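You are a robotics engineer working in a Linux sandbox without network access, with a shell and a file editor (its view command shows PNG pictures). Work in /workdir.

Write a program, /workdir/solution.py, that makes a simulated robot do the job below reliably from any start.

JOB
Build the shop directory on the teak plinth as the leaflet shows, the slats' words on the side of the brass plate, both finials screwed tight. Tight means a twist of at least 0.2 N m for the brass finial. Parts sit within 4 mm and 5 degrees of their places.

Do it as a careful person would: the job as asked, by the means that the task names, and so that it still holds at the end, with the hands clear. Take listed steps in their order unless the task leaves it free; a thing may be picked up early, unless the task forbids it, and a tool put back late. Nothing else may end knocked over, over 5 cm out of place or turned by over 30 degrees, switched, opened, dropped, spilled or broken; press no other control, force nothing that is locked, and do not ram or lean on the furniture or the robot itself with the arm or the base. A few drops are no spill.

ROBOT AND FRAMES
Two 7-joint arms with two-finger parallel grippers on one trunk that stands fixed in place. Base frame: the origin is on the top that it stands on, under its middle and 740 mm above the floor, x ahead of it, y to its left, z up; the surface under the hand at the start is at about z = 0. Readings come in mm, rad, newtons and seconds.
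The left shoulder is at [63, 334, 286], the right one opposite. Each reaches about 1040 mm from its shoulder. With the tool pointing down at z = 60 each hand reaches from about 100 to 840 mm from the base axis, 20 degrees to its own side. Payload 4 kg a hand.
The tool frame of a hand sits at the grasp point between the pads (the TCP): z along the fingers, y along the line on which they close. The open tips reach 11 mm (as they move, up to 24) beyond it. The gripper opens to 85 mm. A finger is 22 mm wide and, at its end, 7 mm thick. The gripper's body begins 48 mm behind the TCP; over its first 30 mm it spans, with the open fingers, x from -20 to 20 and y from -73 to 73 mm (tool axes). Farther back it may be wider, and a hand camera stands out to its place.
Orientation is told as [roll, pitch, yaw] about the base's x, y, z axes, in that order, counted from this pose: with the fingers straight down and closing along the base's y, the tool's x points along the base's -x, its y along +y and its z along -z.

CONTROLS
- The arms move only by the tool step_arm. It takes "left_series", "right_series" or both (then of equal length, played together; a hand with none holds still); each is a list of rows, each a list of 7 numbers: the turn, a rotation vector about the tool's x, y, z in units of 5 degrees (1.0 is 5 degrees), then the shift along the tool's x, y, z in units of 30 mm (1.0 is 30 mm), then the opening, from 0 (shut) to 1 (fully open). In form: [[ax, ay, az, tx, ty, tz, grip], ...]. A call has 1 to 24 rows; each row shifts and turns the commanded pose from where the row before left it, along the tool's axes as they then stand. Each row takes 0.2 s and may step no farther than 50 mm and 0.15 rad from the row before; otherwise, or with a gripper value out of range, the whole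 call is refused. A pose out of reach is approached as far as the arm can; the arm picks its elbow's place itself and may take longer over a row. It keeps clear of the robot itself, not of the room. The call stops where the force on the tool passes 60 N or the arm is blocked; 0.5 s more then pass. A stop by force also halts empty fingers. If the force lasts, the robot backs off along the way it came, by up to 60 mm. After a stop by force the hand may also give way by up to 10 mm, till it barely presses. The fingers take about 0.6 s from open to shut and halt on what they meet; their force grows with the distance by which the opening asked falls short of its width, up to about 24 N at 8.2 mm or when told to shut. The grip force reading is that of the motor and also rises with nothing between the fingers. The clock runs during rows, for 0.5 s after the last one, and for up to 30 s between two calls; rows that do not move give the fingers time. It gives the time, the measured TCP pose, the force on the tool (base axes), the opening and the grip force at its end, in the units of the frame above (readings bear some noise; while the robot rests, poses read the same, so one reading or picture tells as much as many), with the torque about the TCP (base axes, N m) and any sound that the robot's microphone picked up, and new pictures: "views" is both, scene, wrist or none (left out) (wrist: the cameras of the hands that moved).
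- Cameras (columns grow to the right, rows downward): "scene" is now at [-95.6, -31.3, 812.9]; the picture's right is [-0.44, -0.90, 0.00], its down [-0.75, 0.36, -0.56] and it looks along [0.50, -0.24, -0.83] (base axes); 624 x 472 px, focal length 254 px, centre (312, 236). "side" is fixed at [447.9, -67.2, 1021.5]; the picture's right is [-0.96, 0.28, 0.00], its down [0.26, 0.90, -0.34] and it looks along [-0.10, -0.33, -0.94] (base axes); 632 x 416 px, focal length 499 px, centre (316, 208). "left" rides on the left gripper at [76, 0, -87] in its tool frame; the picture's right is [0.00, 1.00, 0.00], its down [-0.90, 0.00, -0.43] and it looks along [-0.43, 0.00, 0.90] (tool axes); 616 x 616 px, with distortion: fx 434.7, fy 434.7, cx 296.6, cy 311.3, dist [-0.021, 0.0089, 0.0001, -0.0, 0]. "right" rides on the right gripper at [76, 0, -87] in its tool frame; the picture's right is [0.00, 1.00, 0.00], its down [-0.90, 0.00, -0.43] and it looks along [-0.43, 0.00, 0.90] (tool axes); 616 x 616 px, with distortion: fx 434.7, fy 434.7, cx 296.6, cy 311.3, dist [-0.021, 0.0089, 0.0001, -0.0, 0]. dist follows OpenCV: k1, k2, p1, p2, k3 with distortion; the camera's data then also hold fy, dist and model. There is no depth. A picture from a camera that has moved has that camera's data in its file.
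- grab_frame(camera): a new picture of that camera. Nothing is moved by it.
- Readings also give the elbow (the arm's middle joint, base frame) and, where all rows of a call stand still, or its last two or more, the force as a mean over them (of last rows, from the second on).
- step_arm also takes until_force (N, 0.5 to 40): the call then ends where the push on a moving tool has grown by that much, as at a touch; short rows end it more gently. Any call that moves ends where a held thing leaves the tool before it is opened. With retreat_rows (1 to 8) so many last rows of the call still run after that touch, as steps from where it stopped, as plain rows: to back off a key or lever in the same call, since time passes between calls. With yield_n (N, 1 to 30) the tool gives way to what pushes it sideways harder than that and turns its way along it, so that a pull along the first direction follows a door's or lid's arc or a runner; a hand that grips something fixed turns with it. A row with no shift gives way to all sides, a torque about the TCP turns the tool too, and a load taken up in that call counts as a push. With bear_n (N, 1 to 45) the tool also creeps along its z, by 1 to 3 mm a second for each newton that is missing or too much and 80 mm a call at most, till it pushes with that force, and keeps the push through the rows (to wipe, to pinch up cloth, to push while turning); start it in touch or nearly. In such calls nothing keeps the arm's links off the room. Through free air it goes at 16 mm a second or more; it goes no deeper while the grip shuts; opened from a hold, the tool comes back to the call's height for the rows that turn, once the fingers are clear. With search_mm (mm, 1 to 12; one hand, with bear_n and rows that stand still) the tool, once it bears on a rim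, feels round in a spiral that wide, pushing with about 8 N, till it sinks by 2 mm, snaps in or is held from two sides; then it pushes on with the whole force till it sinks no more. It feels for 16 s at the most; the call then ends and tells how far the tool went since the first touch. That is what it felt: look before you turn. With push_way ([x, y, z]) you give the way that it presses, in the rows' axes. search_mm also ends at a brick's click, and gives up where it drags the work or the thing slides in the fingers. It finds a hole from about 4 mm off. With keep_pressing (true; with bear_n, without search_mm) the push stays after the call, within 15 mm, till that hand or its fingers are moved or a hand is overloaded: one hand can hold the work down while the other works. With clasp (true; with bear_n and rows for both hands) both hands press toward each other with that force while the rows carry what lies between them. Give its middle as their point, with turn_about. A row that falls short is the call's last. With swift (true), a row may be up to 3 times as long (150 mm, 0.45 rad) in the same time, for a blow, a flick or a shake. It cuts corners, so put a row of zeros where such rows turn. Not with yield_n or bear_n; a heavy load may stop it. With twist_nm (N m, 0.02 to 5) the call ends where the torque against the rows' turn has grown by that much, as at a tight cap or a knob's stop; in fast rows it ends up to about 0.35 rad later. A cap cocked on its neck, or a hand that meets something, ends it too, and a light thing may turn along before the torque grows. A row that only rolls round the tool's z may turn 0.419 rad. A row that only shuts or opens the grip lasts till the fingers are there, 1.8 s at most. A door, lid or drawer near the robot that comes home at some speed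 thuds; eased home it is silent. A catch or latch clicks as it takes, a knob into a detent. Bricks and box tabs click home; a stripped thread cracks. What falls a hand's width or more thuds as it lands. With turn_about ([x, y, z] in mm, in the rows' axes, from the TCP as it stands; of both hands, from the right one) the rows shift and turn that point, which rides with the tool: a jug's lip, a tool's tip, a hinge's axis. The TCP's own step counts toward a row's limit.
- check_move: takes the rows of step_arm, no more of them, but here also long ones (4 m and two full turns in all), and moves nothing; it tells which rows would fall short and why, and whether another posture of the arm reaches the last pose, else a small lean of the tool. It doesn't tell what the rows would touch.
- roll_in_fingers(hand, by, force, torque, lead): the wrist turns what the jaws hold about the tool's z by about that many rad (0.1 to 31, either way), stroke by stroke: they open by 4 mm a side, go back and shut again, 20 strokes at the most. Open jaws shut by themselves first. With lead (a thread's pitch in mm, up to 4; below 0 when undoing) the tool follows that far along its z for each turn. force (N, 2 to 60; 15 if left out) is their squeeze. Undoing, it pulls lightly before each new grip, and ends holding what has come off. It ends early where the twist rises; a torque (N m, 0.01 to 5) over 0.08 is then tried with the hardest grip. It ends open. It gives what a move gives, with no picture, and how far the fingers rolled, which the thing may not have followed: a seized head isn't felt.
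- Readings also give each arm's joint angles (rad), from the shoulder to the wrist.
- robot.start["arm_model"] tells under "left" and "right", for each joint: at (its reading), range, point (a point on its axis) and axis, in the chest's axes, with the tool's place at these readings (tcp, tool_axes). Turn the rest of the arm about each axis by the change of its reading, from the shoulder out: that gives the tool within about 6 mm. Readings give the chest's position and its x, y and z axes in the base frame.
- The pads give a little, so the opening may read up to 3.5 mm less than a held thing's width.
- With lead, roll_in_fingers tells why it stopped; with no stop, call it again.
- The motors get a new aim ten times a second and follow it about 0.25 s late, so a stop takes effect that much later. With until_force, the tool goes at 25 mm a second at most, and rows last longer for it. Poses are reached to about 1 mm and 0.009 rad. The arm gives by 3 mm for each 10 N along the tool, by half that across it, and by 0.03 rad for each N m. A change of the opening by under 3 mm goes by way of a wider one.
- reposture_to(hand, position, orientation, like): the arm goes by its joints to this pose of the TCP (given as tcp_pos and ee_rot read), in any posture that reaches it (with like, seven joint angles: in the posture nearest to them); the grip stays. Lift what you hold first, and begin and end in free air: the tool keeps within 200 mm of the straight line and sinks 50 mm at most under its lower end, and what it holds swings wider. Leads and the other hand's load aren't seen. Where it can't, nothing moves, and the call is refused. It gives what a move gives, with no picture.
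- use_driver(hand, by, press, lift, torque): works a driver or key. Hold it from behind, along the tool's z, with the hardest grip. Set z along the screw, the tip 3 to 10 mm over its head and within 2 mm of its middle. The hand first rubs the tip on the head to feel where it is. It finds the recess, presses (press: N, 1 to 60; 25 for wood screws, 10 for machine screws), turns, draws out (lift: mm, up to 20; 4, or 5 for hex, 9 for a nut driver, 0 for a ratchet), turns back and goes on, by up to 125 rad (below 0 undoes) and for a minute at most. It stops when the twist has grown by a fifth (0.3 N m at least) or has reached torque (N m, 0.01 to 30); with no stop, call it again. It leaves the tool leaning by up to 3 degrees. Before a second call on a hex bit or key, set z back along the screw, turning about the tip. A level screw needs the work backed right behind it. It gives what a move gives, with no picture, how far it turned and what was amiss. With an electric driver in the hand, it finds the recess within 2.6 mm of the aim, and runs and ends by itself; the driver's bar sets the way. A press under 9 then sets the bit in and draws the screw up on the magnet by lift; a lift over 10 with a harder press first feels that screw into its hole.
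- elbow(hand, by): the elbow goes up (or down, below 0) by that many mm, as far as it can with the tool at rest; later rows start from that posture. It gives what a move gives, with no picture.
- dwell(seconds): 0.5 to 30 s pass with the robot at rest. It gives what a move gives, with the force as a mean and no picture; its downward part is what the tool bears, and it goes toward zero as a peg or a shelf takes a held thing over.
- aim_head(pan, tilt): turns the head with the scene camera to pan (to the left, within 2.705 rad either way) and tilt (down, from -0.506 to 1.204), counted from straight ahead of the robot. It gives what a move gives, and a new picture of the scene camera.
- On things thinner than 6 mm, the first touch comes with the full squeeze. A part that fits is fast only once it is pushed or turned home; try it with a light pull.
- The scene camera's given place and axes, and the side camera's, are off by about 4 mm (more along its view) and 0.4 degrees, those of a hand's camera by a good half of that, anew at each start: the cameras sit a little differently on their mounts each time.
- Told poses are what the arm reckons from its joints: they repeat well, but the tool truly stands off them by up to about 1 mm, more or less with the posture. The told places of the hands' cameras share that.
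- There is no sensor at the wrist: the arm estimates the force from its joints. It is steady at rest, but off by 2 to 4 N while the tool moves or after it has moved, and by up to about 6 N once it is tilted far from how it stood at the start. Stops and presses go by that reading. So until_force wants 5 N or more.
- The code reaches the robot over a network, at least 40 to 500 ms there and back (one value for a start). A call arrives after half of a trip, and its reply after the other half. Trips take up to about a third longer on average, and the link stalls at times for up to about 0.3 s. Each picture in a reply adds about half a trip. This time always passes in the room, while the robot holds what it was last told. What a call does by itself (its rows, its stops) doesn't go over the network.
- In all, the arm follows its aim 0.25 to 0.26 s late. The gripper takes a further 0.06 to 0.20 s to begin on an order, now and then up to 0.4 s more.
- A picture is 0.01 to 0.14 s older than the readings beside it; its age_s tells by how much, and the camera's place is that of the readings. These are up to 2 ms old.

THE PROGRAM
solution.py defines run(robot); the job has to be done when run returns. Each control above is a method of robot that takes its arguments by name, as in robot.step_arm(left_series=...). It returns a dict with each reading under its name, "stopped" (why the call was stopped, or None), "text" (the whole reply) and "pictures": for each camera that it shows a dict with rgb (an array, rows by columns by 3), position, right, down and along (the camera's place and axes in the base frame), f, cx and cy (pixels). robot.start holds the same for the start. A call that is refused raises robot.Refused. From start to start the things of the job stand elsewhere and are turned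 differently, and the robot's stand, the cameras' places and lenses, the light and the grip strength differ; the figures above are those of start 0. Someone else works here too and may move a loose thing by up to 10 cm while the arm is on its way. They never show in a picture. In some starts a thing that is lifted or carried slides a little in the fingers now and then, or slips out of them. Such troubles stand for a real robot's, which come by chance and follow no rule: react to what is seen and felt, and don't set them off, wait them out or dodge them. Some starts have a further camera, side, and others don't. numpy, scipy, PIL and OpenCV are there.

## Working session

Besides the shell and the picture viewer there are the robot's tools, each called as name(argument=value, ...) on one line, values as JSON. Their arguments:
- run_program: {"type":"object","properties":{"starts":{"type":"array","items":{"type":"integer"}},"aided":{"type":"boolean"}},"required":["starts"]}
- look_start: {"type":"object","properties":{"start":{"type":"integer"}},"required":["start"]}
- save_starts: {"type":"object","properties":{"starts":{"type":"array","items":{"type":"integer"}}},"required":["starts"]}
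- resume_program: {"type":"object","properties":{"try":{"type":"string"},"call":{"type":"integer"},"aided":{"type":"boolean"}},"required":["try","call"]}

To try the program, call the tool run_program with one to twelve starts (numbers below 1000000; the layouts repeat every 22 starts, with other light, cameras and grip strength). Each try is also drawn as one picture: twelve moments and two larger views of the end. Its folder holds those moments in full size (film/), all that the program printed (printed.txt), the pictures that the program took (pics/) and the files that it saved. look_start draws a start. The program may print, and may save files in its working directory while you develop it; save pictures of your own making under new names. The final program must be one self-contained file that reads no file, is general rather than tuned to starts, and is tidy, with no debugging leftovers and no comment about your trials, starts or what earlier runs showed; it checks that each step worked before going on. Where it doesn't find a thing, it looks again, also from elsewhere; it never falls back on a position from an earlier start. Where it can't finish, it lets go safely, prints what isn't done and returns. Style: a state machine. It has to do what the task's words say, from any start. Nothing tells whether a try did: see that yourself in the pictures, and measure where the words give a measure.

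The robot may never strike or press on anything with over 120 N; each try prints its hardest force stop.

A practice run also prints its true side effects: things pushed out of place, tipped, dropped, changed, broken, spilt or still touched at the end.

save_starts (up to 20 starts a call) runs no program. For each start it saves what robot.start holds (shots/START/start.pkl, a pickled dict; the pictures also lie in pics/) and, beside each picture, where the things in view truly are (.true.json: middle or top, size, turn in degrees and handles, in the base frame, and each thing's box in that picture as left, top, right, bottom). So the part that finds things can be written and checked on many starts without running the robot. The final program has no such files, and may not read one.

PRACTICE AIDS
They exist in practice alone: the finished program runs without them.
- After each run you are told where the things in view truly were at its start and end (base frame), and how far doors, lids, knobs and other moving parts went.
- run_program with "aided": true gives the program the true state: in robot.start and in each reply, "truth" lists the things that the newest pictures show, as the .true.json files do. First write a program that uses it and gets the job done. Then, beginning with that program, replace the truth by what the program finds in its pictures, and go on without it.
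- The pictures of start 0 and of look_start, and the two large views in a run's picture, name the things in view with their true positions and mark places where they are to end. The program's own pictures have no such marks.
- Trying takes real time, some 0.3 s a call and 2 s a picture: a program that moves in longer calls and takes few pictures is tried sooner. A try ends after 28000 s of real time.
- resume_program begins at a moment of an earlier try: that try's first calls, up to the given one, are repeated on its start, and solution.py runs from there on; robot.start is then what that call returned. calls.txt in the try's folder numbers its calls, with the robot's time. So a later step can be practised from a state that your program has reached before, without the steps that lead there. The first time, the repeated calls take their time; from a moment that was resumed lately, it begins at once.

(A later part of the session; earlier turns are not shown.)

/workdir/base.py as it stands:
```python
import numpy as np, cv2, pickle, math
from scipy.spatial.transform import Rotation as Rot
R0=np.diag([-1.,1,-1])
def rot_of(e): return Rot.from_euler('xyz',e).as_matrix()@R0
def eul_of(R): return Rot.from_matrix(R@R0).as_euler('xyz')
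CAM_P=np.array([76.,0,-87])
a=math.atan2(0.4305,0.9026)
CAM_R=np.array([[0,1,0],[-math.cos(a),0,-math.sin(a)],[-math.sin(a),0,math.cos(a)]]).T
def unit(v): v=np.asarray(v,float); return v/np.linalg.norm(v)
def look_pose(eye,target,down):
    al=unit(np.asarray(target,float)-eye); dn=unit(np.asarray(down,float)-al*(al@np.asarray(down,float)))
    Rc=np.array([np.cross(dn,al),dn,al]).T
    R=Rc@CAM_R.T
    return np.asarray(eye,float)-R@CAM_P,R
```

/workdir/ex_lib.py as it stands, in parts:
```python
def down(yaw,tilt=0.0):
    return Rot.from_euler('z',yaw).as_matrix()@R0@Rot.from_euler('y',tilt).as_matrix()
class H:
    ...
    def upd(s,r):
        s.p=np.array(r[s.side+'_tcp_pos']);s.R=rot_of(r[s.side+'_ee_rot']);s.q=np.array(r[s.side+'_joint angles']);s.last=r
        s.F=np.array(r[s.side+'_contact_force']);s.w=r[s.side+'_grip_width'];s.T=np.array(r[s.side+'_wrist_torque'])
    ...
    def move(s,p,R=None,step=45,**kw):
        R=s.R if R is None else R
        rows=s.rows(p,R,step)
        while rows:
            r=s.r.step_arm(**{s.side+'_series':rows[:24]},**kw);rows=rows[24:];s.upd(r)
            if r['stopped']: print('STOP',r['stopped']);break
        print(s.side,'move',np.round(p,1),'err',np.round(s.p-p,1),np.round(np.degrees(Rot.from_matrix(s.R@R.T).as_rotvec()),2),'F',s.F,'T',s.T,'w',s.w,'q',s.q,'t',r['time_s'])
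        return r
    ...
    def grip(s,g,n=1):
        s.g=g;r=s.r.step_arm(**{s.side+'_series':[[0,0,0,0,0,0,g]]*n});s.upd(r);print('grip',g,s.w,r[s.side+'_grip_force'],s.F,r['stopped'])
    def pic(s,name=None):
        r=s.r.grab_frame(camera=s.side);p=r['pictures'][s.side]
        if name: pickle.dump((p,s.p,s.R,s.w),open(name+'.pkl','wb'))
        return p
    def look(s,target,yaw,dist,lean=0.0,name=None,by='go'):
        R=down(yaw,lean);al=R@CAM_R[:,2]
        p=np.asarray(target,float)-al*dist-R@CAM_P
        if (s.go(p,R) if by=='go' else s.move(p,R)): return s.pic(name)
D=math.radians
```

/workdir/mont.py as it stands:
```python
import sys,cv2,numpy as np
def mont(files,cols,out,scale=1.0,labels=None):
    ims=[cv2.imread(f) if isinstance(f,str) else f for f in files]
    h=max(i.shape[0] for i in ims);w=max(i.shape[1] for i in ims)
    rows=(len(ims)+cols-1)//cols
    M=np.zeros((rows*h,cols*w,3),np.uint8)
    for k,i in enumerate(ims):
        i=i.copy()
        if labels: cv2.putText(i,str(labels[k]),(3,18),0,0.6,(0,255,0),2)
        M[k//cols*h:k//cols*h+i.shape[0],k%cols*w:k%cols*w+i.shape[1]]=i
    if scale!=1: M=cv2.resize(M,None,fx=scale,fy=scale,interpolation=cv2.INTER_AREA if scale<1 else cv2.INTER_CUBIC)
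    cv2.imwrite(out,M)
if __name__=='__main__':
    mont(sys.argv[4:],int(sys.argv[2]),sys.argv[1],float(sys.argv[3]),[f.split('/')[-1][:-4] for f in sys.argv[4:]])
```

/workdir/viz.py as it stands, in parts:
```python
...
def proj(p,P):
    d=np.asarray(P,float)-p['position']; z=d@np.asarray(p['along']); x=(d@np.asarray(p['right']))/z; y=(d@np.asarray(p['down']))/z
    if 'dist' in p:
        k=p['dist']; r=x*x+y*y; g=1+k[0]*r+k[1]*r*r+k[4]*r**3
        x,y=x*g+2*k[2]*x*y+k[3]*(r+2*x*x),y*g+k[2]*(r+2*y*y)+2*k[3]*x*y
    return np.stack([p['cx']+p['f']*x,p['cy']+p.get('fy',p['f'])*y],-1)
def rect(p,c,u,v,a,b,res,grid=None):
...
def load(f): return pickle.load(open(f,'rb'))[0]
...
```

run_program(starts=[0])

```text
start 0: the program ran to its end; ended at 31 s after 18 calls; force stops 0; side effects: none; picture: runs/005_start0/film.png
truly, at the start (base frame, mm): teak plinth middle [333.0, -377.0, 20.0], turned -39.0 degrees; top rail middle [400.0, -630.0, 7.0], turned -25.0 degrees; grooved post middle [605.0, -411.0, 112.0], turned -43.0 degrees; grooved post middle [664.0, -465.0, 112.0], turned -43.0 degrees; name slat middle [112.0, -148.0, 21.0], turned -43.0 degrees; name slat middle [55.0, -210.0, 21.0], turned -43.0 degrees; name slat middle [198.0, -56.0, 21.0], turned -43.0 degrees; name slat middle [141.0, -117.0, 21.0], turned -43.0 degrees; name slat middle [83.0, -179.0, 21.0], turned -43.0 degrees; name slat middle [169.0, -87.0, 21.0], turned -43.0 degrees; brass finial middle [483.0, -588.0, 12.0], turned -13.0 degrees; brass finial middle [639.0, -593.0, 12.0], turned -47.0 degrees; directory leaflet middle [648.0, -187.0, 133.0], turned -43.0 degrees; post holder middle [634.0, -438.0, 16.0], turned -43.0 degrees
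truly, at the end (base frame, mm): teak plinth middle [333.0, -377.0, 20.0], turned -39.0 degrees; top rail middle [400.0, -630.0, 7.0], turned -25.0 degrees; grooved post middle [605.0, -411.0, 112.0], turned -43.0 degrees; grooved post middle [664.0, -465.0, 112.0], turned -43.0 degrees; name slat middle [112.0, -148.0, 21.0], turned -43.0 degrees; name slat middle [55.0, -210.0, 21.0], turned -43.0 degrees; name slat middle [198.0, -56.0, 21.0], turned -43.0 degrees; name slat middle [141.0, -117.0, 21.0], turned -43.0 degrees; name slat middle [83.0, -179.0, 21.0], turned -43.0 degrees; name slat middle [169.0, -87.0, 21.0], turned -43.0 degrees; brass finial middle [483.0, -588.0, 12.0], turned -13.0 degrees; brass finial middle [639.0, -593.0, 12.0], turned -47.0 degrees; post holder middle [634.0, -438.0, 16.0], turned -43.0 degrees
 0.1 -0.   0.1] [0.15 0.02 0.04] F [ 5.8 -1.   0.2] q [ 0.988  0.197  0.058  1.792 -1.335  0.459 -1.593] None t 20.5
grip 0.0 0.0 17.2 [0.1 0.5 0.5] None
[ 329.8 -420.5  300.5] [[ 0.99999673 -0.00158865 -0.00200318]
 [-0.00159265 -0.99999674 -0.00199681]
 [-0.002       0.00199999 -0.999996  ]]
grip 0.25 20.8 0.2 [-0.3  0.4  0.3] None
right move [ 329.8 -420.5  300.5] err [ 0.4  0.3 -0.4] [-0.   -0.17 -0.16] F [1.5 0.2 0.6] T [-0.06  0.18  0.01] w 20.8 q [-0.236 -0.038  0.089  1.923  0.002  1.253 -1.25 ] t 26.0
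grip 0.0 0.0 19.2 [ 1.1 -0.1  0.1] None
grip 0.5 42.8 0.1 [ 1.3 -0.3  0.2] None
grip 1.0 85.2 0.1 [ 1.1 -0.7  0.3] None
{'stopped': None, 'text': 'right hand would fall short: row 2 (row 2: joint 4 at its end (1 is at the shoulder); short by 72.0 mm and 0.0 rad; no clear posture reaches the last pose from here; it does with the tool turned by [-0.367, -0.367, 0.0] rad about the base axes)', 'right hand would fall short': 'row 2 (row 2: joint 4 at its end (1 is at the shoulder); short by 72.0 mm and 0.0 rad; no clear posture reaches the last pose from here; it does with the tool turned by [-0.367, -0.367, 0.0] rad about the base axes)', 'pictures': {}}
[4.48953434e+01 8.23463406e-01 6.91560394e-03]
time_s: 30.6
left_tcp_pos: [315.4, -241.1, 427.6]
left_ee_rot: [0.0, -1.089, -1.433]
left_contact_force: [5.1, -1.1, 0.7]
left_wrist_torque: [0.27, 0.6, -0.39]
left_grip_width: 85.2
left_grip_force: 0.1
left_joint angles: [0.988, 0.195, 0.058, 1.794, -1.335, 0.459, -1.593]
left_elbow: [110.1, 264.1, 698.1]
right_tcp_pos: [329.8, -465.1, 300.0]
right_ee_rot: [-0.004, -0.002, 1.423]
right_contact_force: [0.4, 0.1, -1.4]
right_wrist_torque: [-0.01, 0.16, -0.17]
right_grip_width: 85.2
right_grip_force: 0.0
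right_joint angles: [-0.305, 0.0, 0.166, 1.885, -0.003, 1.253, -1.248]
right_elbow: [59.0, -334.9, 707.1]
right joints allow a turn about the tool's z of: [1.745, -4.189]
chest position: [-0.0, -0.2, 285.7]
chest axes: [[1.0, 0.0, 0.0], [0.0, 1.0, 0.0], [0.0, 0.0, 1.0]]
head pan, tilt: [-0.452, 0.981]
['stopped', 'text', 'time_s', 'left_tcp_pos', 'left_ee_rot', 'left_contact_force', 'left_wrist_torque', 'left_grip_width', 'left_grip_force', 'left_joint angles', 'left_elbow', 'right_tcp_pos', 'right_ee_rot', 'right_contact_force', 'right_wrist_torque', 'right_grip_width', 'right_grip_force', 'right_joint angles', 'right_elbow', "right joints allow a turn about the tool's z of", 'chest position', 'chest axes', 'head pan, tilt', 'pictures']
['Refused', 'start']
```

```bash
cd /workdir; python3 - <<'E'
from viz import *
d='runs/005_start0/'
Z=np.array([0,0,-1.]);X=np.array([1.,0,0])
ims=[rect(load(d+f+'.pkl'),[330,-420,400],X,Z,125,150,0.5,10) for f in ('g_side','g_front0','g_front25','g_front100')]
ims+=[cv2.resize(cv2.convertScaleAbs(load(d+f+'.pkl')['rgb'][...,::-1],alpha=1.3),(501,501)) for f in ('r0','r25','r50','g_side')]
mont(ims,4,'tmp/a.png')
E
```

```text
(no output)
```

View /workdir/tmp/a.png

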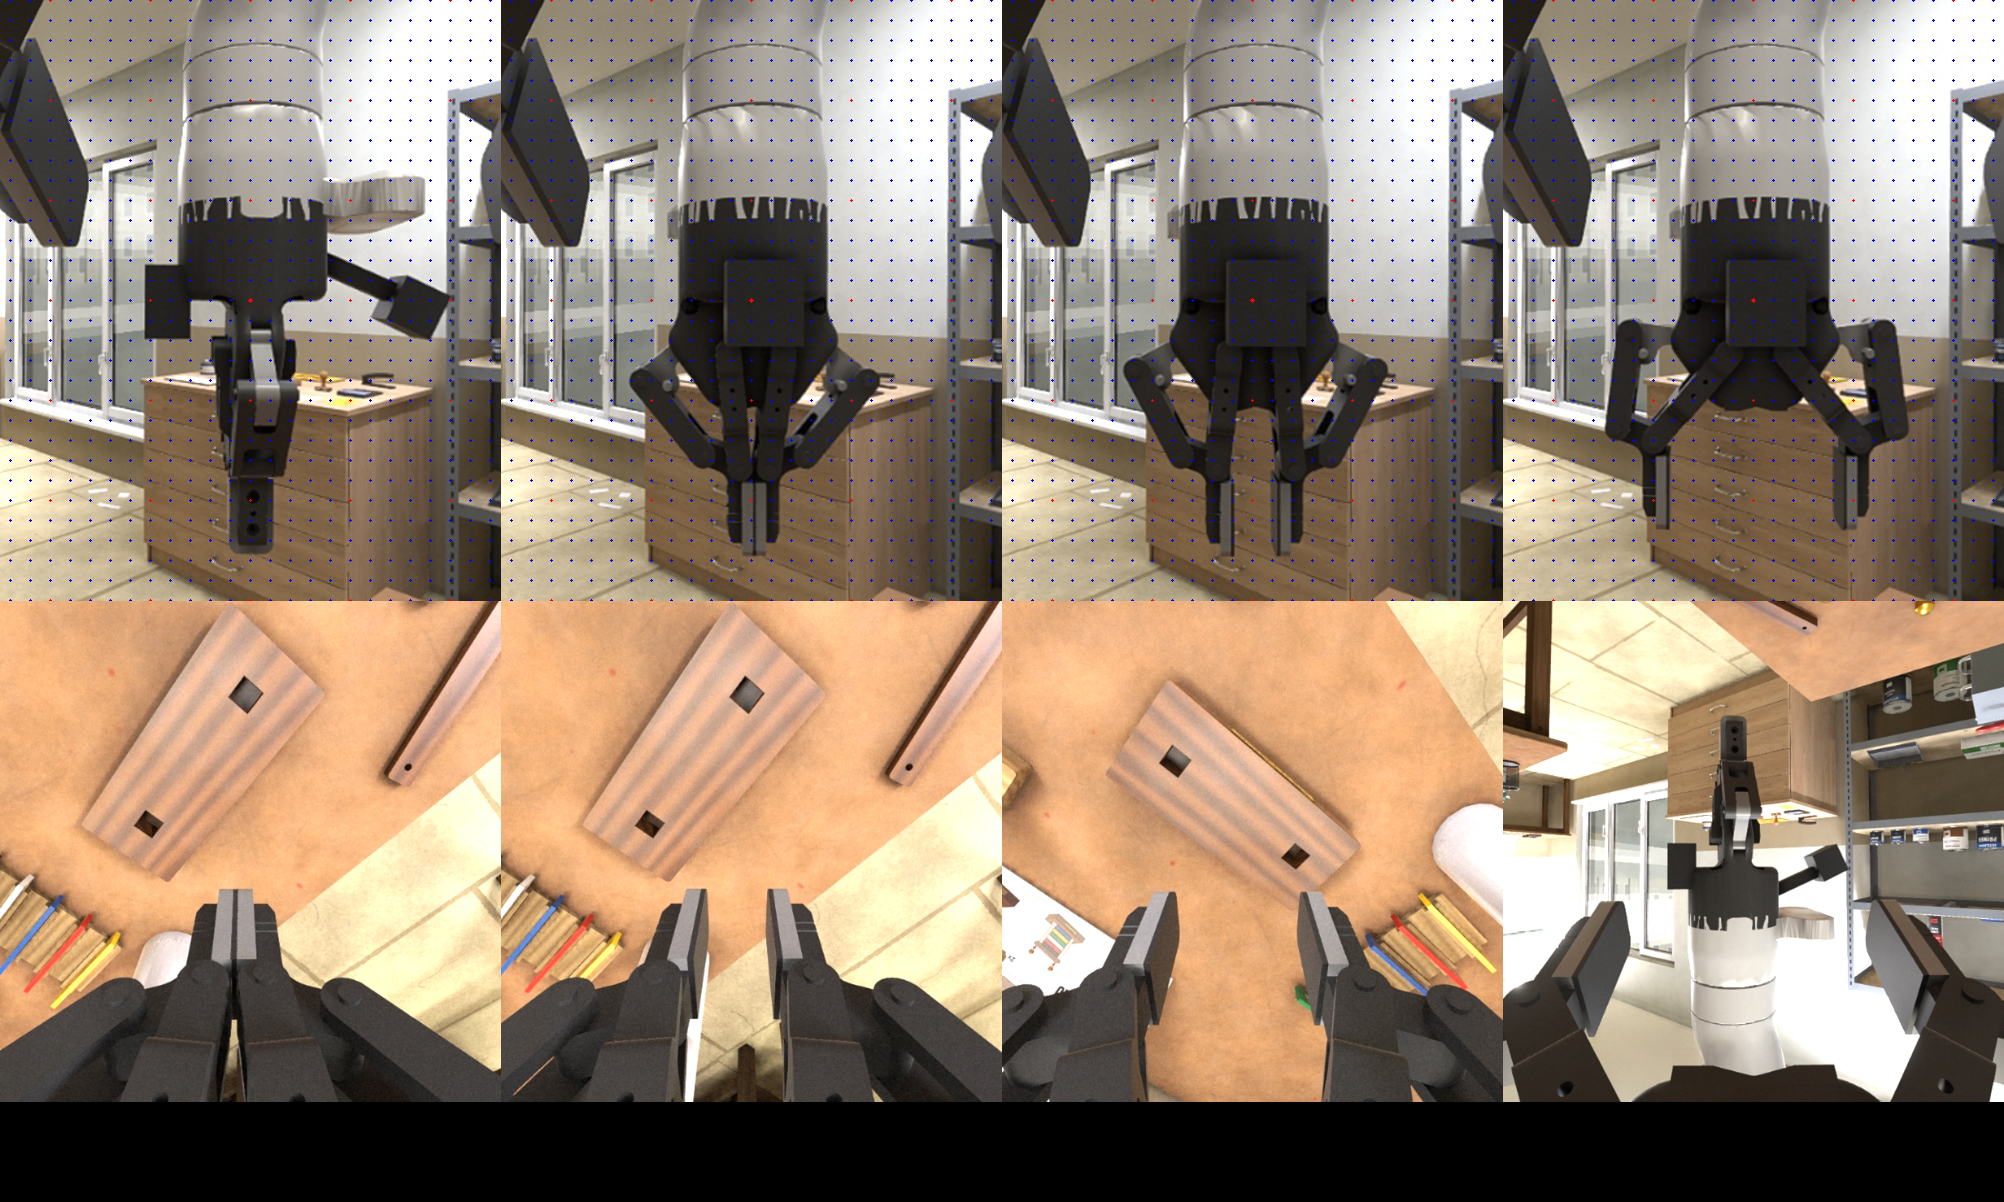

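```bash
cd /workdir
cat > ex.py <<'E'
def ax(yaw):
    y=math.radians(yaw);return np.array([math.cos(y),math.sin(y),0]),np.array([math.sin(y),-math.cos(y),0])
def brief(r):
    print('   ',{k:v for k,v in r.items() if not k.startswith('left') and k not in('text','pictures','chest position','chest axes','head pan, tilt','right_elbow','right_joint angles','truth')})
def run(robot):
    L=H(robot,'left');Rr=H(robot,'right');Z=np.array([0,0,1.])
    u,v=ax(-39);C=np.array([333,-377,0.])
    for P,yp,yi,s in (([605,-411,0],137,141,-1),([664,-465,0],47,231,1)):
        P=np.array(P,float)
        Rr.g=0.55
        Rr.move([*Rr.p[:2],300])
        if s<0: Rr.move(P+Z*280,down(D(70)))
        Rr.move(P+Z*260,down(D(yp)));Rr.move(P+Z*187,step=20);Rr.move(P+Z*187)
        Rr.pic('pre%d'%s);Rr.grip(0);Rr.pic('held%d'%s)
        Rr.move(P+Z*260,step=15)
        S=C+u*80.5*s
        if s>0: Rr.move((P+S)/2+Z*270,down(D(140)))
        Rr.move(S+Z*260,down(D(yi)),step=30);Rr.move(S+Z*226);Rr.move(S+Z*226);Rr.pic('over%d'%s)
        brief(Rr.move(S+Z*210,step=3,until_force=6))
        Rr.pic('touch%d'%s)
        r=robot.step_arm(right_series=[[0,0,0,0,0,0,0]]*3,bear_n=20,search_mm=4);Rr.upd(r);brief(r)
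        Rr.pic('in%d'%s)
        brief(Rr.move(Rr.p+Z*8,step=2,until_force=8))
        r=robot.step_arm(right_series=[[0,0,0,0,0,0,0]]*5,bear_n=15);Rr.upd(r);brief(r)
        Rr.grip(0.55);Rr.move(Rr.p+Z*80);Rr.pic('done%d'%s)
    Rr.look(C+u*80+Z*196,D(141),150,D(25),'far_top',by='move')
    Rr.look(C-u*0+Z*196,D(141),200,D(15),'both_top',by='move')
E
cat base.py ex_lib.py ex.py > solution.py
```

```text
(no output)
```

run_program(starts=[0])

```text
start 0: the program ran to its end; ended at 86 s after 48 calls; force stops 0; side effects: none; picture: runs/006_start0/film.png
truly, at the start (base frame, mm): teak plinth middle [333.0, -377.0, 20.0], turned -39.0 degrees; top rail middle [400.0, -630.0, 7.0], turned -25.0 degrees; grooved post middle [605.0, -411.0, 112.0], turned -43.0 degrees; grooved post middle [664.0, -465.0, 112.0], turned -43.0 degrees; name slat middle [112.0, -148.0, 21.0], turned -43.0 degrees; name slat middle [55.0, -210.0, 21.0], turned -43.0 degrees; name slat middle [198.0, -56.0, 21.0], turned -43.0 degrees; name slat middle [141.0, -117.0, 21.0], turned -43.0 degrees; name slat middle [83.0, -179.0, 21.0], turned -43.0 degrees; name slat middle [169.0, -87.0, 21.0], turned -43.0 degrees; brass finial middle [483.0, -588.0, 12.0], turned -13.0 degrees; brass finial middle [639.0, -593.0, 12.0], turned -47.0 degrees; directory leaflet middle [648.0, -187.0, 133.0], turned -43.0 degrees; post holder middle [634.0, -438.0, 16.0], turned -43.0 degrees
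truly, at the end (base frame, mm): teak plinth middle [333.0, -377.0, 20.0], turned -39.0 degrees; top rail middle [406.0, -632.0, 7.0], turned -25.0 degrees; grooved post middle [353.0, -386.0, 50.0], turned 60.0 degrees; grooved post middle [316.0, -549.0, 29.0], turned 159.0 degrees; name slat middle [112.0, -148.0, 21.0], turned -43.0 degrees; name slat middle [55.0, -210.0, 21.0], turned -43.0 degrees; name slat middle [198.0, -56.0, 21.0], turned -43.0 degrees; name slat middle [141.0, -117.0, 21.0], turned -43.0 degrees; name slat middle [83.0, -179.0, 21.0], turned -43.0 degrees; name slat middle [169.0, -87.0, 21.0], turned -43.0 degrees; brass finial middle [483.0, -588.0, 12.0], turned -13.0 degrees; brass finial middle [639.0, -593.0, 12.0], turned -47.0 degrees; directory leaflet middle [648.0, -187.0, 133.0], turned -43.0 degrees; slat holder middle [126.0, -133.0, 9.0], turned -43.0 degrees; post holder middle [634.0, -438.0, 16.0], turned -43.0 degrees
 hand): the force on the tool changed by as much as was asked; the commanded pose now lies on the row's line, as far along as the tool got", 'time_s': 58.7, 'right_tcp_pos': [394.7, -427.3, 224.3], 'right_ee_rot': [-0.007, -0.005, -2.25], 'right_contact_force': [-0.1, 0.5, -0.2], 'right_wrist_torque': [0.07, 0.11, -0.02], 'right_grip_width': 22.1, 'right_grip_force': 23.8, "right joints allow a turn about the tool's z of": [4.189, -3.142], 'stopped in row 3 (right hand)': "the force on the tool changed by as much as was asked; the commanded pose now lies on the row's line, as far along as the tool got"}
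    {'stopped': None, 'time_s': 75.8, 'right_tcp_pos': [394.1, -428.3, 224.3], 'right_ee_rot': [0.004, 0.007, -2.274], 'right_contact_force': [2.0, 0.7, 5.3], 'right_mean force': [0.23, 0.05, 4.88], 'right_wrist_torque': [0.03, 0.29, -0.18], 'right_grip_width': 22.1, 'right_grip_force': 24.0, "right joints allow a turn about the tool's z of": [4.189, -3.142], 'the right tool went since the first touch': [-0.7, -0.8, 0.0]}
right move [ 394.1 -428.3  232.3] err [-2.   0.3 -3.3] [-0.23  0.71  1.09] F [ 0.5  0.8 -4.5] T [-0.14  0.05 -0.22] w 22.1 q [-0.857  0.251 -0.693  1.904  0.187  1.054  0.972] t 77.2
    {'stopped': None, 'time_s': 77.2, 'right_tcp_pos': [392.1, -428.0, 229.0], 'right_ee_rot': [-0.003, -0.004, -2.255], 'right_contact_force': [0.5, 0.8, -4.5], 'right_wrist_torque': [-0.14, 0.05, -0.22], 'right_grip_width': 22.1, 'right_grip_force': 23.4, "right joints allow a turn about the tool's z of": [4.189, -3.142]}
    {'stopped': None, 'time_s': 78.8, 'right_tcp_pos': [392.9, -427.9, 224.3], 'right_ee_rot': [-0.004, -0.008, -2.255], 'right_contact_force': [-1.4, -0.2, 12.7], 'right_mean force': [-1.2, 0.23, 10.2], 'right_wrist_torque': [0.04, 0.34, -0.07], 'right_grip_width': 22.1, 'right_grip_force': 24.0, "right joints allow a turn about the tool's z of": [4.189, -3.142]}
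grip 0.55 46.4 0.0 [ 0.5  0.5 -1. ] None
right move [ 392.7 -427.7  304.6] err [-1.5 -0.7 -6.1] [ 0.2  -0.75 -0.11] F [ 0.6  0.3 -1.6] T [-0.03  0.12 -0.19] w 46.4 q [-0.895  0.159 -0.693  1.756  0.105  1.26   1.061] t 81.5
right move [ 371.2 -408.   235. ] err [-0.  -0.3 -0.7] [0.11 0.3  0.59] F [ 1.6  0.7 -1. ] T [-0.15  0.25 -0.12] w 46.4 q [-1.251 -0.188 -1.054  2.29   0.073  0.565 -0.552] t 84.7
right move [ 321.8 -367.9  288.9] err [-0.3  1.  -0. ] [-0.04 -0.05  0.12] F [ 0.3 -0.2 -1.4] T [ 0.02  0.09 -0.05] w 46.4 q [-0.911 -0.312 -0.681  2.133 -0.096  1.016 -0.407] t 86.0
```

```bash
cd /workdir; cut -c1-420 runs/006_start0/printed.txt | head -24; python3 - <<'E'
from viz import *
d='runs/006_start0/'
mont([load(d+f+'.pkl')['rgb'][...,::-1] for f in ('pre-1','held-1','over-1','in-1','touch1','in1')],3,'tmp/a.png')
E
```

```text
right move [ 415.5 -579.4  300. ] err [ 0.2 -0.3  0.2] [ 0.    0.   -0.11] F [ 0.8  1.1 -1.1] T [-0.11  0.13  0.08] w 47.2 q [-0.316  0.321  0.417  1.515 -0.133  1.333 -2.396] t 0.8
right move [ 605. -411.  280.] err [-0.5 -0.4  0.2] [-0.07  0.15 -0.1 ] F [ 0.8  0.2 -0.6] T [-0.08  0.07 -0.16] w 47.2 q [-0.099  0.606  0.101  1.101 -0.058  1.442 -1.731] t 3.9
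right move [ 605. -411.  260.] err [0.  0.3 0.8] [-0.16 -0.17  0.28] F [-0.2 -0.1 -0.9] T [ 0.    0.01 -0.02] w 47.2 q [-0.241  0.623 -0.182  1.145  0.11   1.381 -0.672] t 7.0
right move [ 605. -411.  187.] err [0.4 0.5 0. ] [-0.08  0.08 -0.  ] F [ 0.4  0.8 -0.4] T [-0.17 -0.03 -0.04] w 47.2 q [-0.239  0.675 -0.168  1.292  0.115  1.182 -0.681] t 8.4
right move [ 605. -411.  187.] err [0.2 0.6 0.1] [ 0.08 -0.08  0.  ] F [ 0.2  0.6 -0.7] T [-0.14  0.   -0.08] w 47.2 q [-0.239  0.675 -0.168  1.293  0.115  1.182 -0.681] t 9.1
grip 0 22.1 23.9 [ 0.4  0.4 -0.3] None
right move [ 605. -411.  260.] err [-0.3 -0.3 -0.2] [0. 0. 0.] F [ 0.  -0.1 -2.2] T [ 0.01 -0.04 -0.17] w 22.1 q [-0.234  0.62  -0.164  1.15   0.099  1.377 -0.663] t 12.5
right move [ 270.4 -326.3  260. ] err [-0.2  0.1  0.8] [ 0.29 -0.09  0.18] F [-0.5  0.8 -2.5] T [-0.09 -0.08  0.01] w 22.1 q [-0.309 -0.183 -0.253  2.171 -0.056  1.148 -0.595] t 15.6
right move [ 270.4 -326.3  226. ] err [ 0.1 -0.3 -0.5] [-0.09  0.07  0.  ] F [-0.1  0.1 -2.6] T [-0.02 -0.01 -0.06] w 22.1 q [-0.304 -0.129 -0.267  2.258 -0.045  1.009 -0.614] t 16.3
right move [ 270.4 -326.3  226. ] err [ 0.2 -0.3  0. ] [-0.   -0.   -0.06] F [ 0.2  0.6 -2.7] T [-0.1   0.03 -0.08] w 22.1 q [-0.304 -0.131 -0.267  2.258 -0.045  1.009 -0.614] t 17.1
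STOP stopped in row 3 (right hand): the force on the tool changed by as much as was asked; the commanded pose now lies on the row's line, as far along as the tool got
right move [ 270.4 -326.3  210. ] err [ 0.9 -0.1 12.9] [0. 0. 0.] F [ 0.4  0.3 -2.5] T [-0.04  0.03 -0.03] w 22.1 q [-0.302 -0.124 -0.269  2.264 -0.045  0.997 -0.618] t 18.4
    {'stopped': "stopped in row 3 (right hand): the force on the tool changed by as much as was asked; the commanded pose now lies on the row's line, as far along as the tool got", 'time_s': 18.4, 'right_tcp_pos': [271.3, -326.4, 222.9], 'right_ee_rot': [-0.003, -0.002, 2.463], 'right_contact_force': [0.4, 0.3, -2.5], 'right_wrist_torque': [-0.04, 0.03, -0.03], 'right_grip_width': 22.1, 'right_grip_force': 23.8, "rig
    {'stopped': None, 'time_s': 35.6, 'right_tcp_pos': [272.2, -326.1, 220.8], 'right_ee_rot': [-0.003, 0.0, 2.45], 'right_contact_force': [-0.8, -0.3, 3.1], 'right_mean force': [0.07, -0.45, 5.14], 'right_wrist_torque': [-0.07, -0.03, -0.04], 'right_grip_width': 22.1, 'right_grip_force': 24.0, "right joints allow a turn about the tool's z of": [2.443, -3.665], 'the right tool went since the first touch': [0.3, 0.1, 
right move [ 272.2 -326.1  228.8] err [-1.3 -0.3 -2.5] [0.07 0.09 1.03] F [ 0.7  0.3 -4.4] T [-0.13  0.07 -0.1 ] w 22.1 q [-0.297 -0.131 -0.262  2.257 -0.044  1.011 -0.614] t 37.0
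    {'stopped': None, 'time_s': 37.0, 'right_tcp_pos': [270.9, -326.4, 226.3], 'right_ee_rot': [-0.003, -0.002, 2.468], 'right_contact_force': [0.7, 0.3, -4.4], 'right_wrist_torque': [-0.13, 0.07, -0.1], 'right_grip_width': 22.1, 'right_grip_force': 23.4, "right joints allow a turn about the tool's z of": [4.014, -3.84]}
    {'stopped': None, 'time_s': 38.6, 'right_tcp_pos': [273.8, -326.8, 220.4], 'right_ee_rot': [-0.002, 0.005, 2.468], 'right_contact_force': [0.1, -1.9, 14.1], 'right_mean force': [-0.11, -1.13, 9.87], 'right_wrist_torque': [-0.27, 0.15, 0.0], 'right_grip_width': 22.1, 'right_grip_force': 23.6, "right joints allow a turn about the tool's z of": [2.443, -3.665]}
grip 0.55 46.8 0.1 [ 0.7  0.2 -1.5] None
right move [ 273.9 -326.7  300.5] err [-2.1  0.4 -6.9] [ 0.25  0.31 -0.11] F [ 1.4  0.9 -1.9] T [-0.13  0.24 -0.17] w 46.8 q [-0.295 -0.213 -0.232  2.079 -0.052  1.271 -0.59 ] t 41.1
right move [ 271.8 -326.3  300. ] err [-0.2 -0.2  0.6] [-0.02  0.16  0.  ] F [ 0.4  1.5 -2.2] T [-0.17  0.07 -0.23] w 46.8 q [-0.295 -0.215 -0.23   2.059 -0.052  1.297 -0.59 ] t 41.9
right move [ 664. -465.  260.] err [ 0.5  1.7 -0.1] [ 0.    0.   -0.13] F [ 0.1  0.1 -1.1] T [-0.11  0.03 -0.05] w 46.8 q [-0.202  0.81   0.045  0.782 -0.033  1.552 -2.087] t 44.9
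right move [ 664. -465.  187.] err [ 0.3 -1.   0.9] [-0.03 -0.2   0.23] F [ 0.9 -1.4 -1.5] T [ 0.3   0.1  -0.13] w 46.8 q [-0.202  0.834  0.051  0.963 -0.038  1.34  -2.075] t 46.4
right move [ 664. -465.  187.] err [ 0.7  0.8 -0.5] [0. 0. 0.] F [ 0.8 -0.4 -1.5] T [ 0.14  0.06 -0.05] w 46.8 q [-0.199  0.836  0.051  0.965 -0.038  1.339 -2.077] t 47.2
grip 0 22.1 24.5 [ 1.1 -0.7 -1.8] None
```

View /workdir/tmp/a.png

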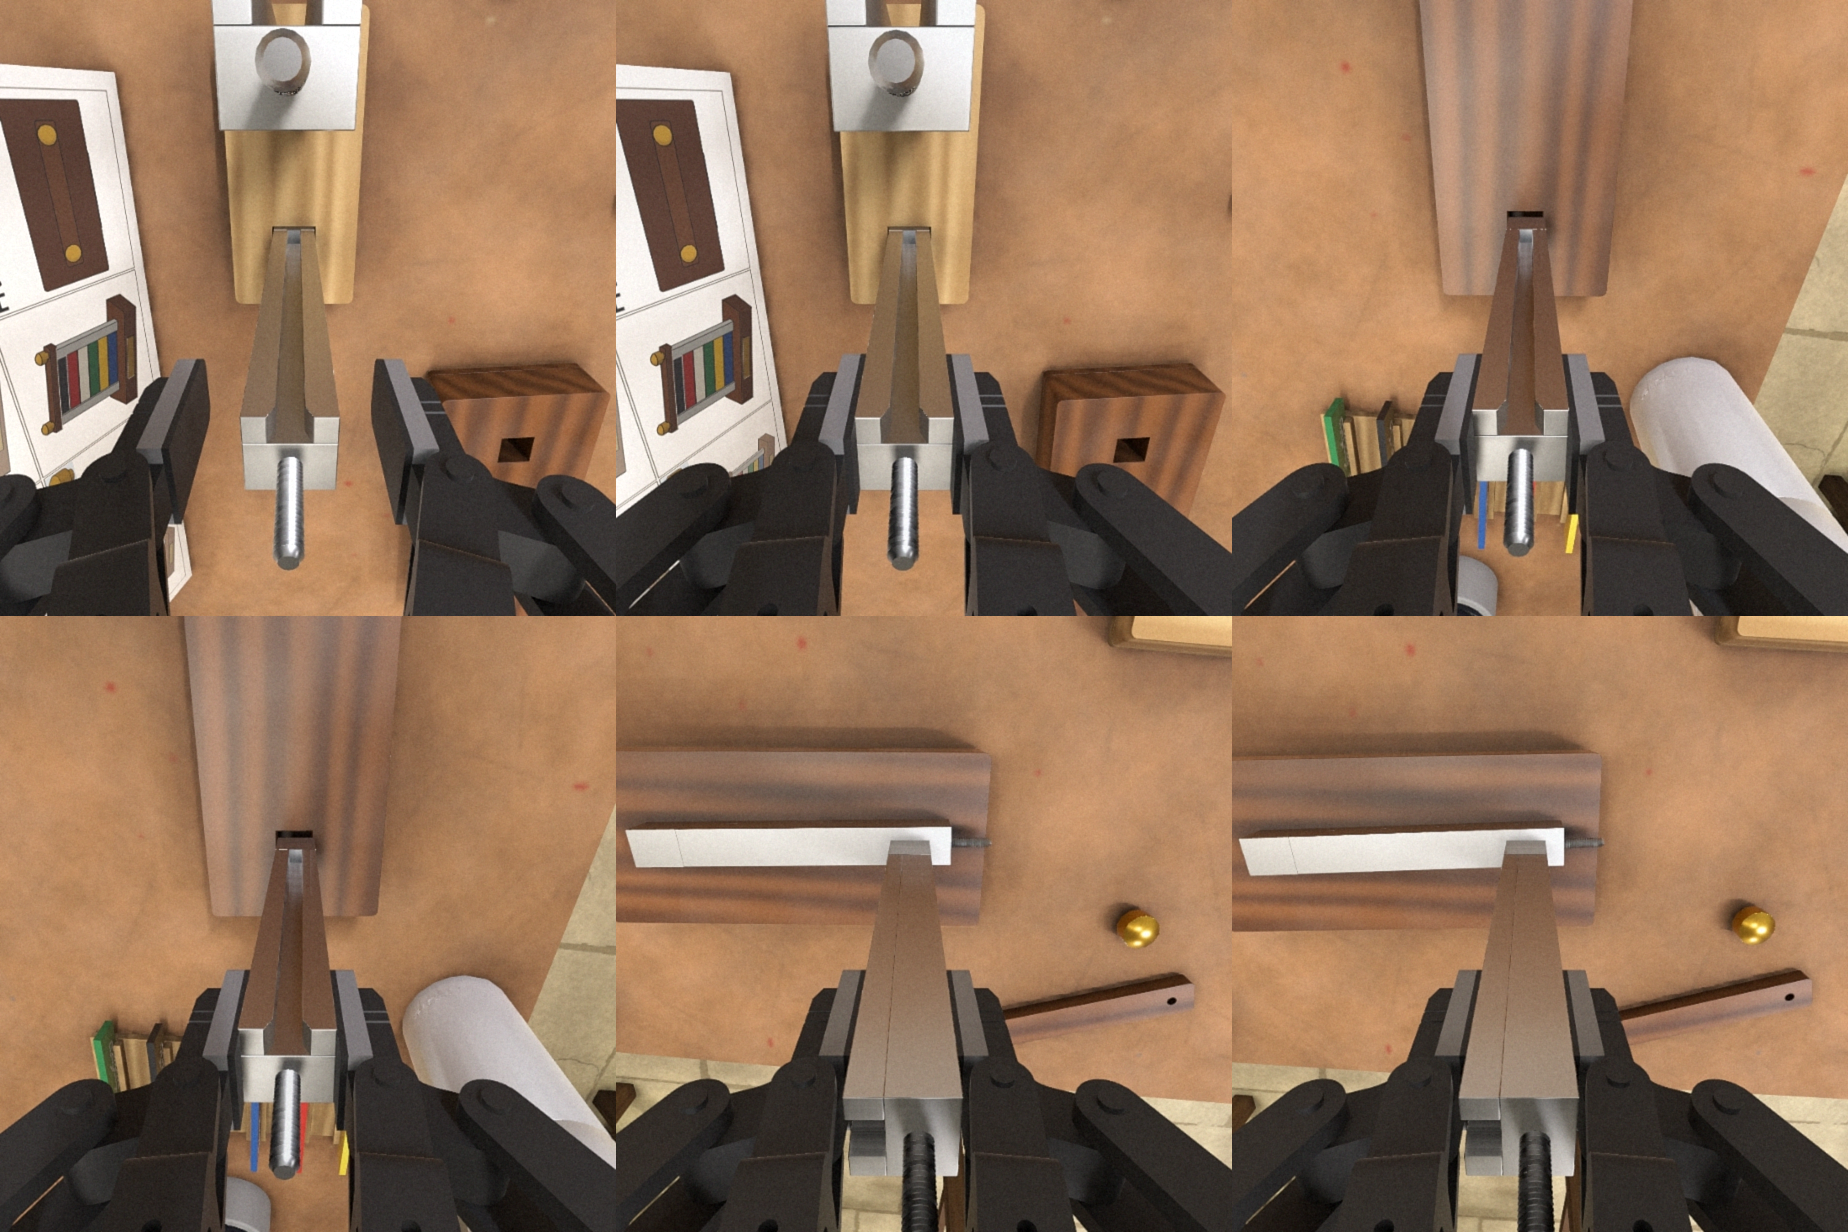

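```bash
cd /workdir
python3 - <<'E'
from viz import *
from base import *
import pickle
ims=[]
for s,c in ((0,'right'),(3,'left'),(7,'right'),(12,'left')):
    d=pickle.load(open(f'shots/{s}/start.pkl','rb'));p=d['pictures'][c]
    im=p['rgb'][360:590,0:190,::-1].astype(float); im=(255*(im/255)**0.6).astype(np.uint8)
    im=cv2.resize(im,None,fx=2.6,fy=2.6,interpolation=cv2.INTER_CUBIC)
    R=rot_of(d[c+'_ee_rot']);t=np.array(d[c+'_tcp_pos'])
    for x in (-11,11):
        for y in (-42.6,-49.6):
            for z in (11,11-37.5):
                uv=(proj(p,t+R@[x,y,z])-[0,360]+.5)*2.6
                cv2.circle(im,tuple(int(v) for v in uv),2,(0,0,255),-1)
    ims.append(im)
mont(ims,4,'tmp/a.png')
import glob
for f in sorted(glob.glob('runs/006_start0/*.pkl')):
    p,t,R,w=pickle.load(open(f,'rb')); print(np.round(R.T@(p['position']-t),2),np.round(R.T@p['along'],4),np.round(R.T@p['right'],4),p['age_s'])
E
```

```text
[ 75.96  -0.26 -87.25] [-0.4296  0.0019  0.9029] [ 0.0018  1.     -0.0012] 0.043
[ 75.71  -0.48 -86.85] [-0.4301  0.0022  0.9028] [ 0.0022  1.     -0.0013] 0.044
[ 76.18   0.09 -87.17] [-4.304e-01  2.000e-04  9.026e-01] [0.0032 1.     0.0012] 0.021
[ 75.73   0.45 -87.24] [-4.300e-01  6.000e-04  9.028e-01] [-2.e-04  1.e+00 -7.e-04] 0.048
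[ 7.586e+01 -4.000e-02 -8.690e+01] [-0.4311  0.002   0.9024] [ 0.0022  1.     -0.0012] 0.039
[ 75.74  -0.1  -87.15] [-4.297e-01  3.000e-04  9.031e-01] [1.6e-03 1.0e+00 5.0e-04] 0.043
[ 75.75   0.12 -87.1 ] [-4.311e-01  9.000e-04  9.023e-01] [2.5e-03 1.0e+00 3.0e-04] 0.032
[ 76.19   0.12 -86.87] [-4.311e-01  6.000e-04  9.023e-01] [2.6e-03 1.0e+00 5.0e-04] 0.031
[ 7.576e+01 -8.000e-02 -8.695e+01] [-4.303e-01  5.000e-04  9.027e-01] [2.5e-03 1.0e+00 6.0e-04] 0.048
[ 7.609e+01 -3.000e-02 -8.673e+01] [-4.316e-01  9.000e-04  9.021e-01] [ 2.e-03  1.e+00 -1.e-04] 0.031
[ 7.586e+01 -4.000e-02 -8.690e+01] [-0.4311  0.002   0.9024] [ 0.0021  1.     -0.0012] 0.05
[ 75.68  -0.17 -87.15] [-4.296e-01  6.000e-04  9.031e-01] [1.7e-03 1.0e+00 1.0e-04] 0.032
[ 75.59   0.18 -86.85] [-4.304e-01  4.000e-04  9.027e-01] [2.e-03 1.e+00 5.e-04] 0.022
[ 7.580e+01  5.000e-02 -8.698e+01] [-0.4303  0.0015  0.9027] [ 1.5e-03  1.0e+00 -8.0e-04] 0.032
```

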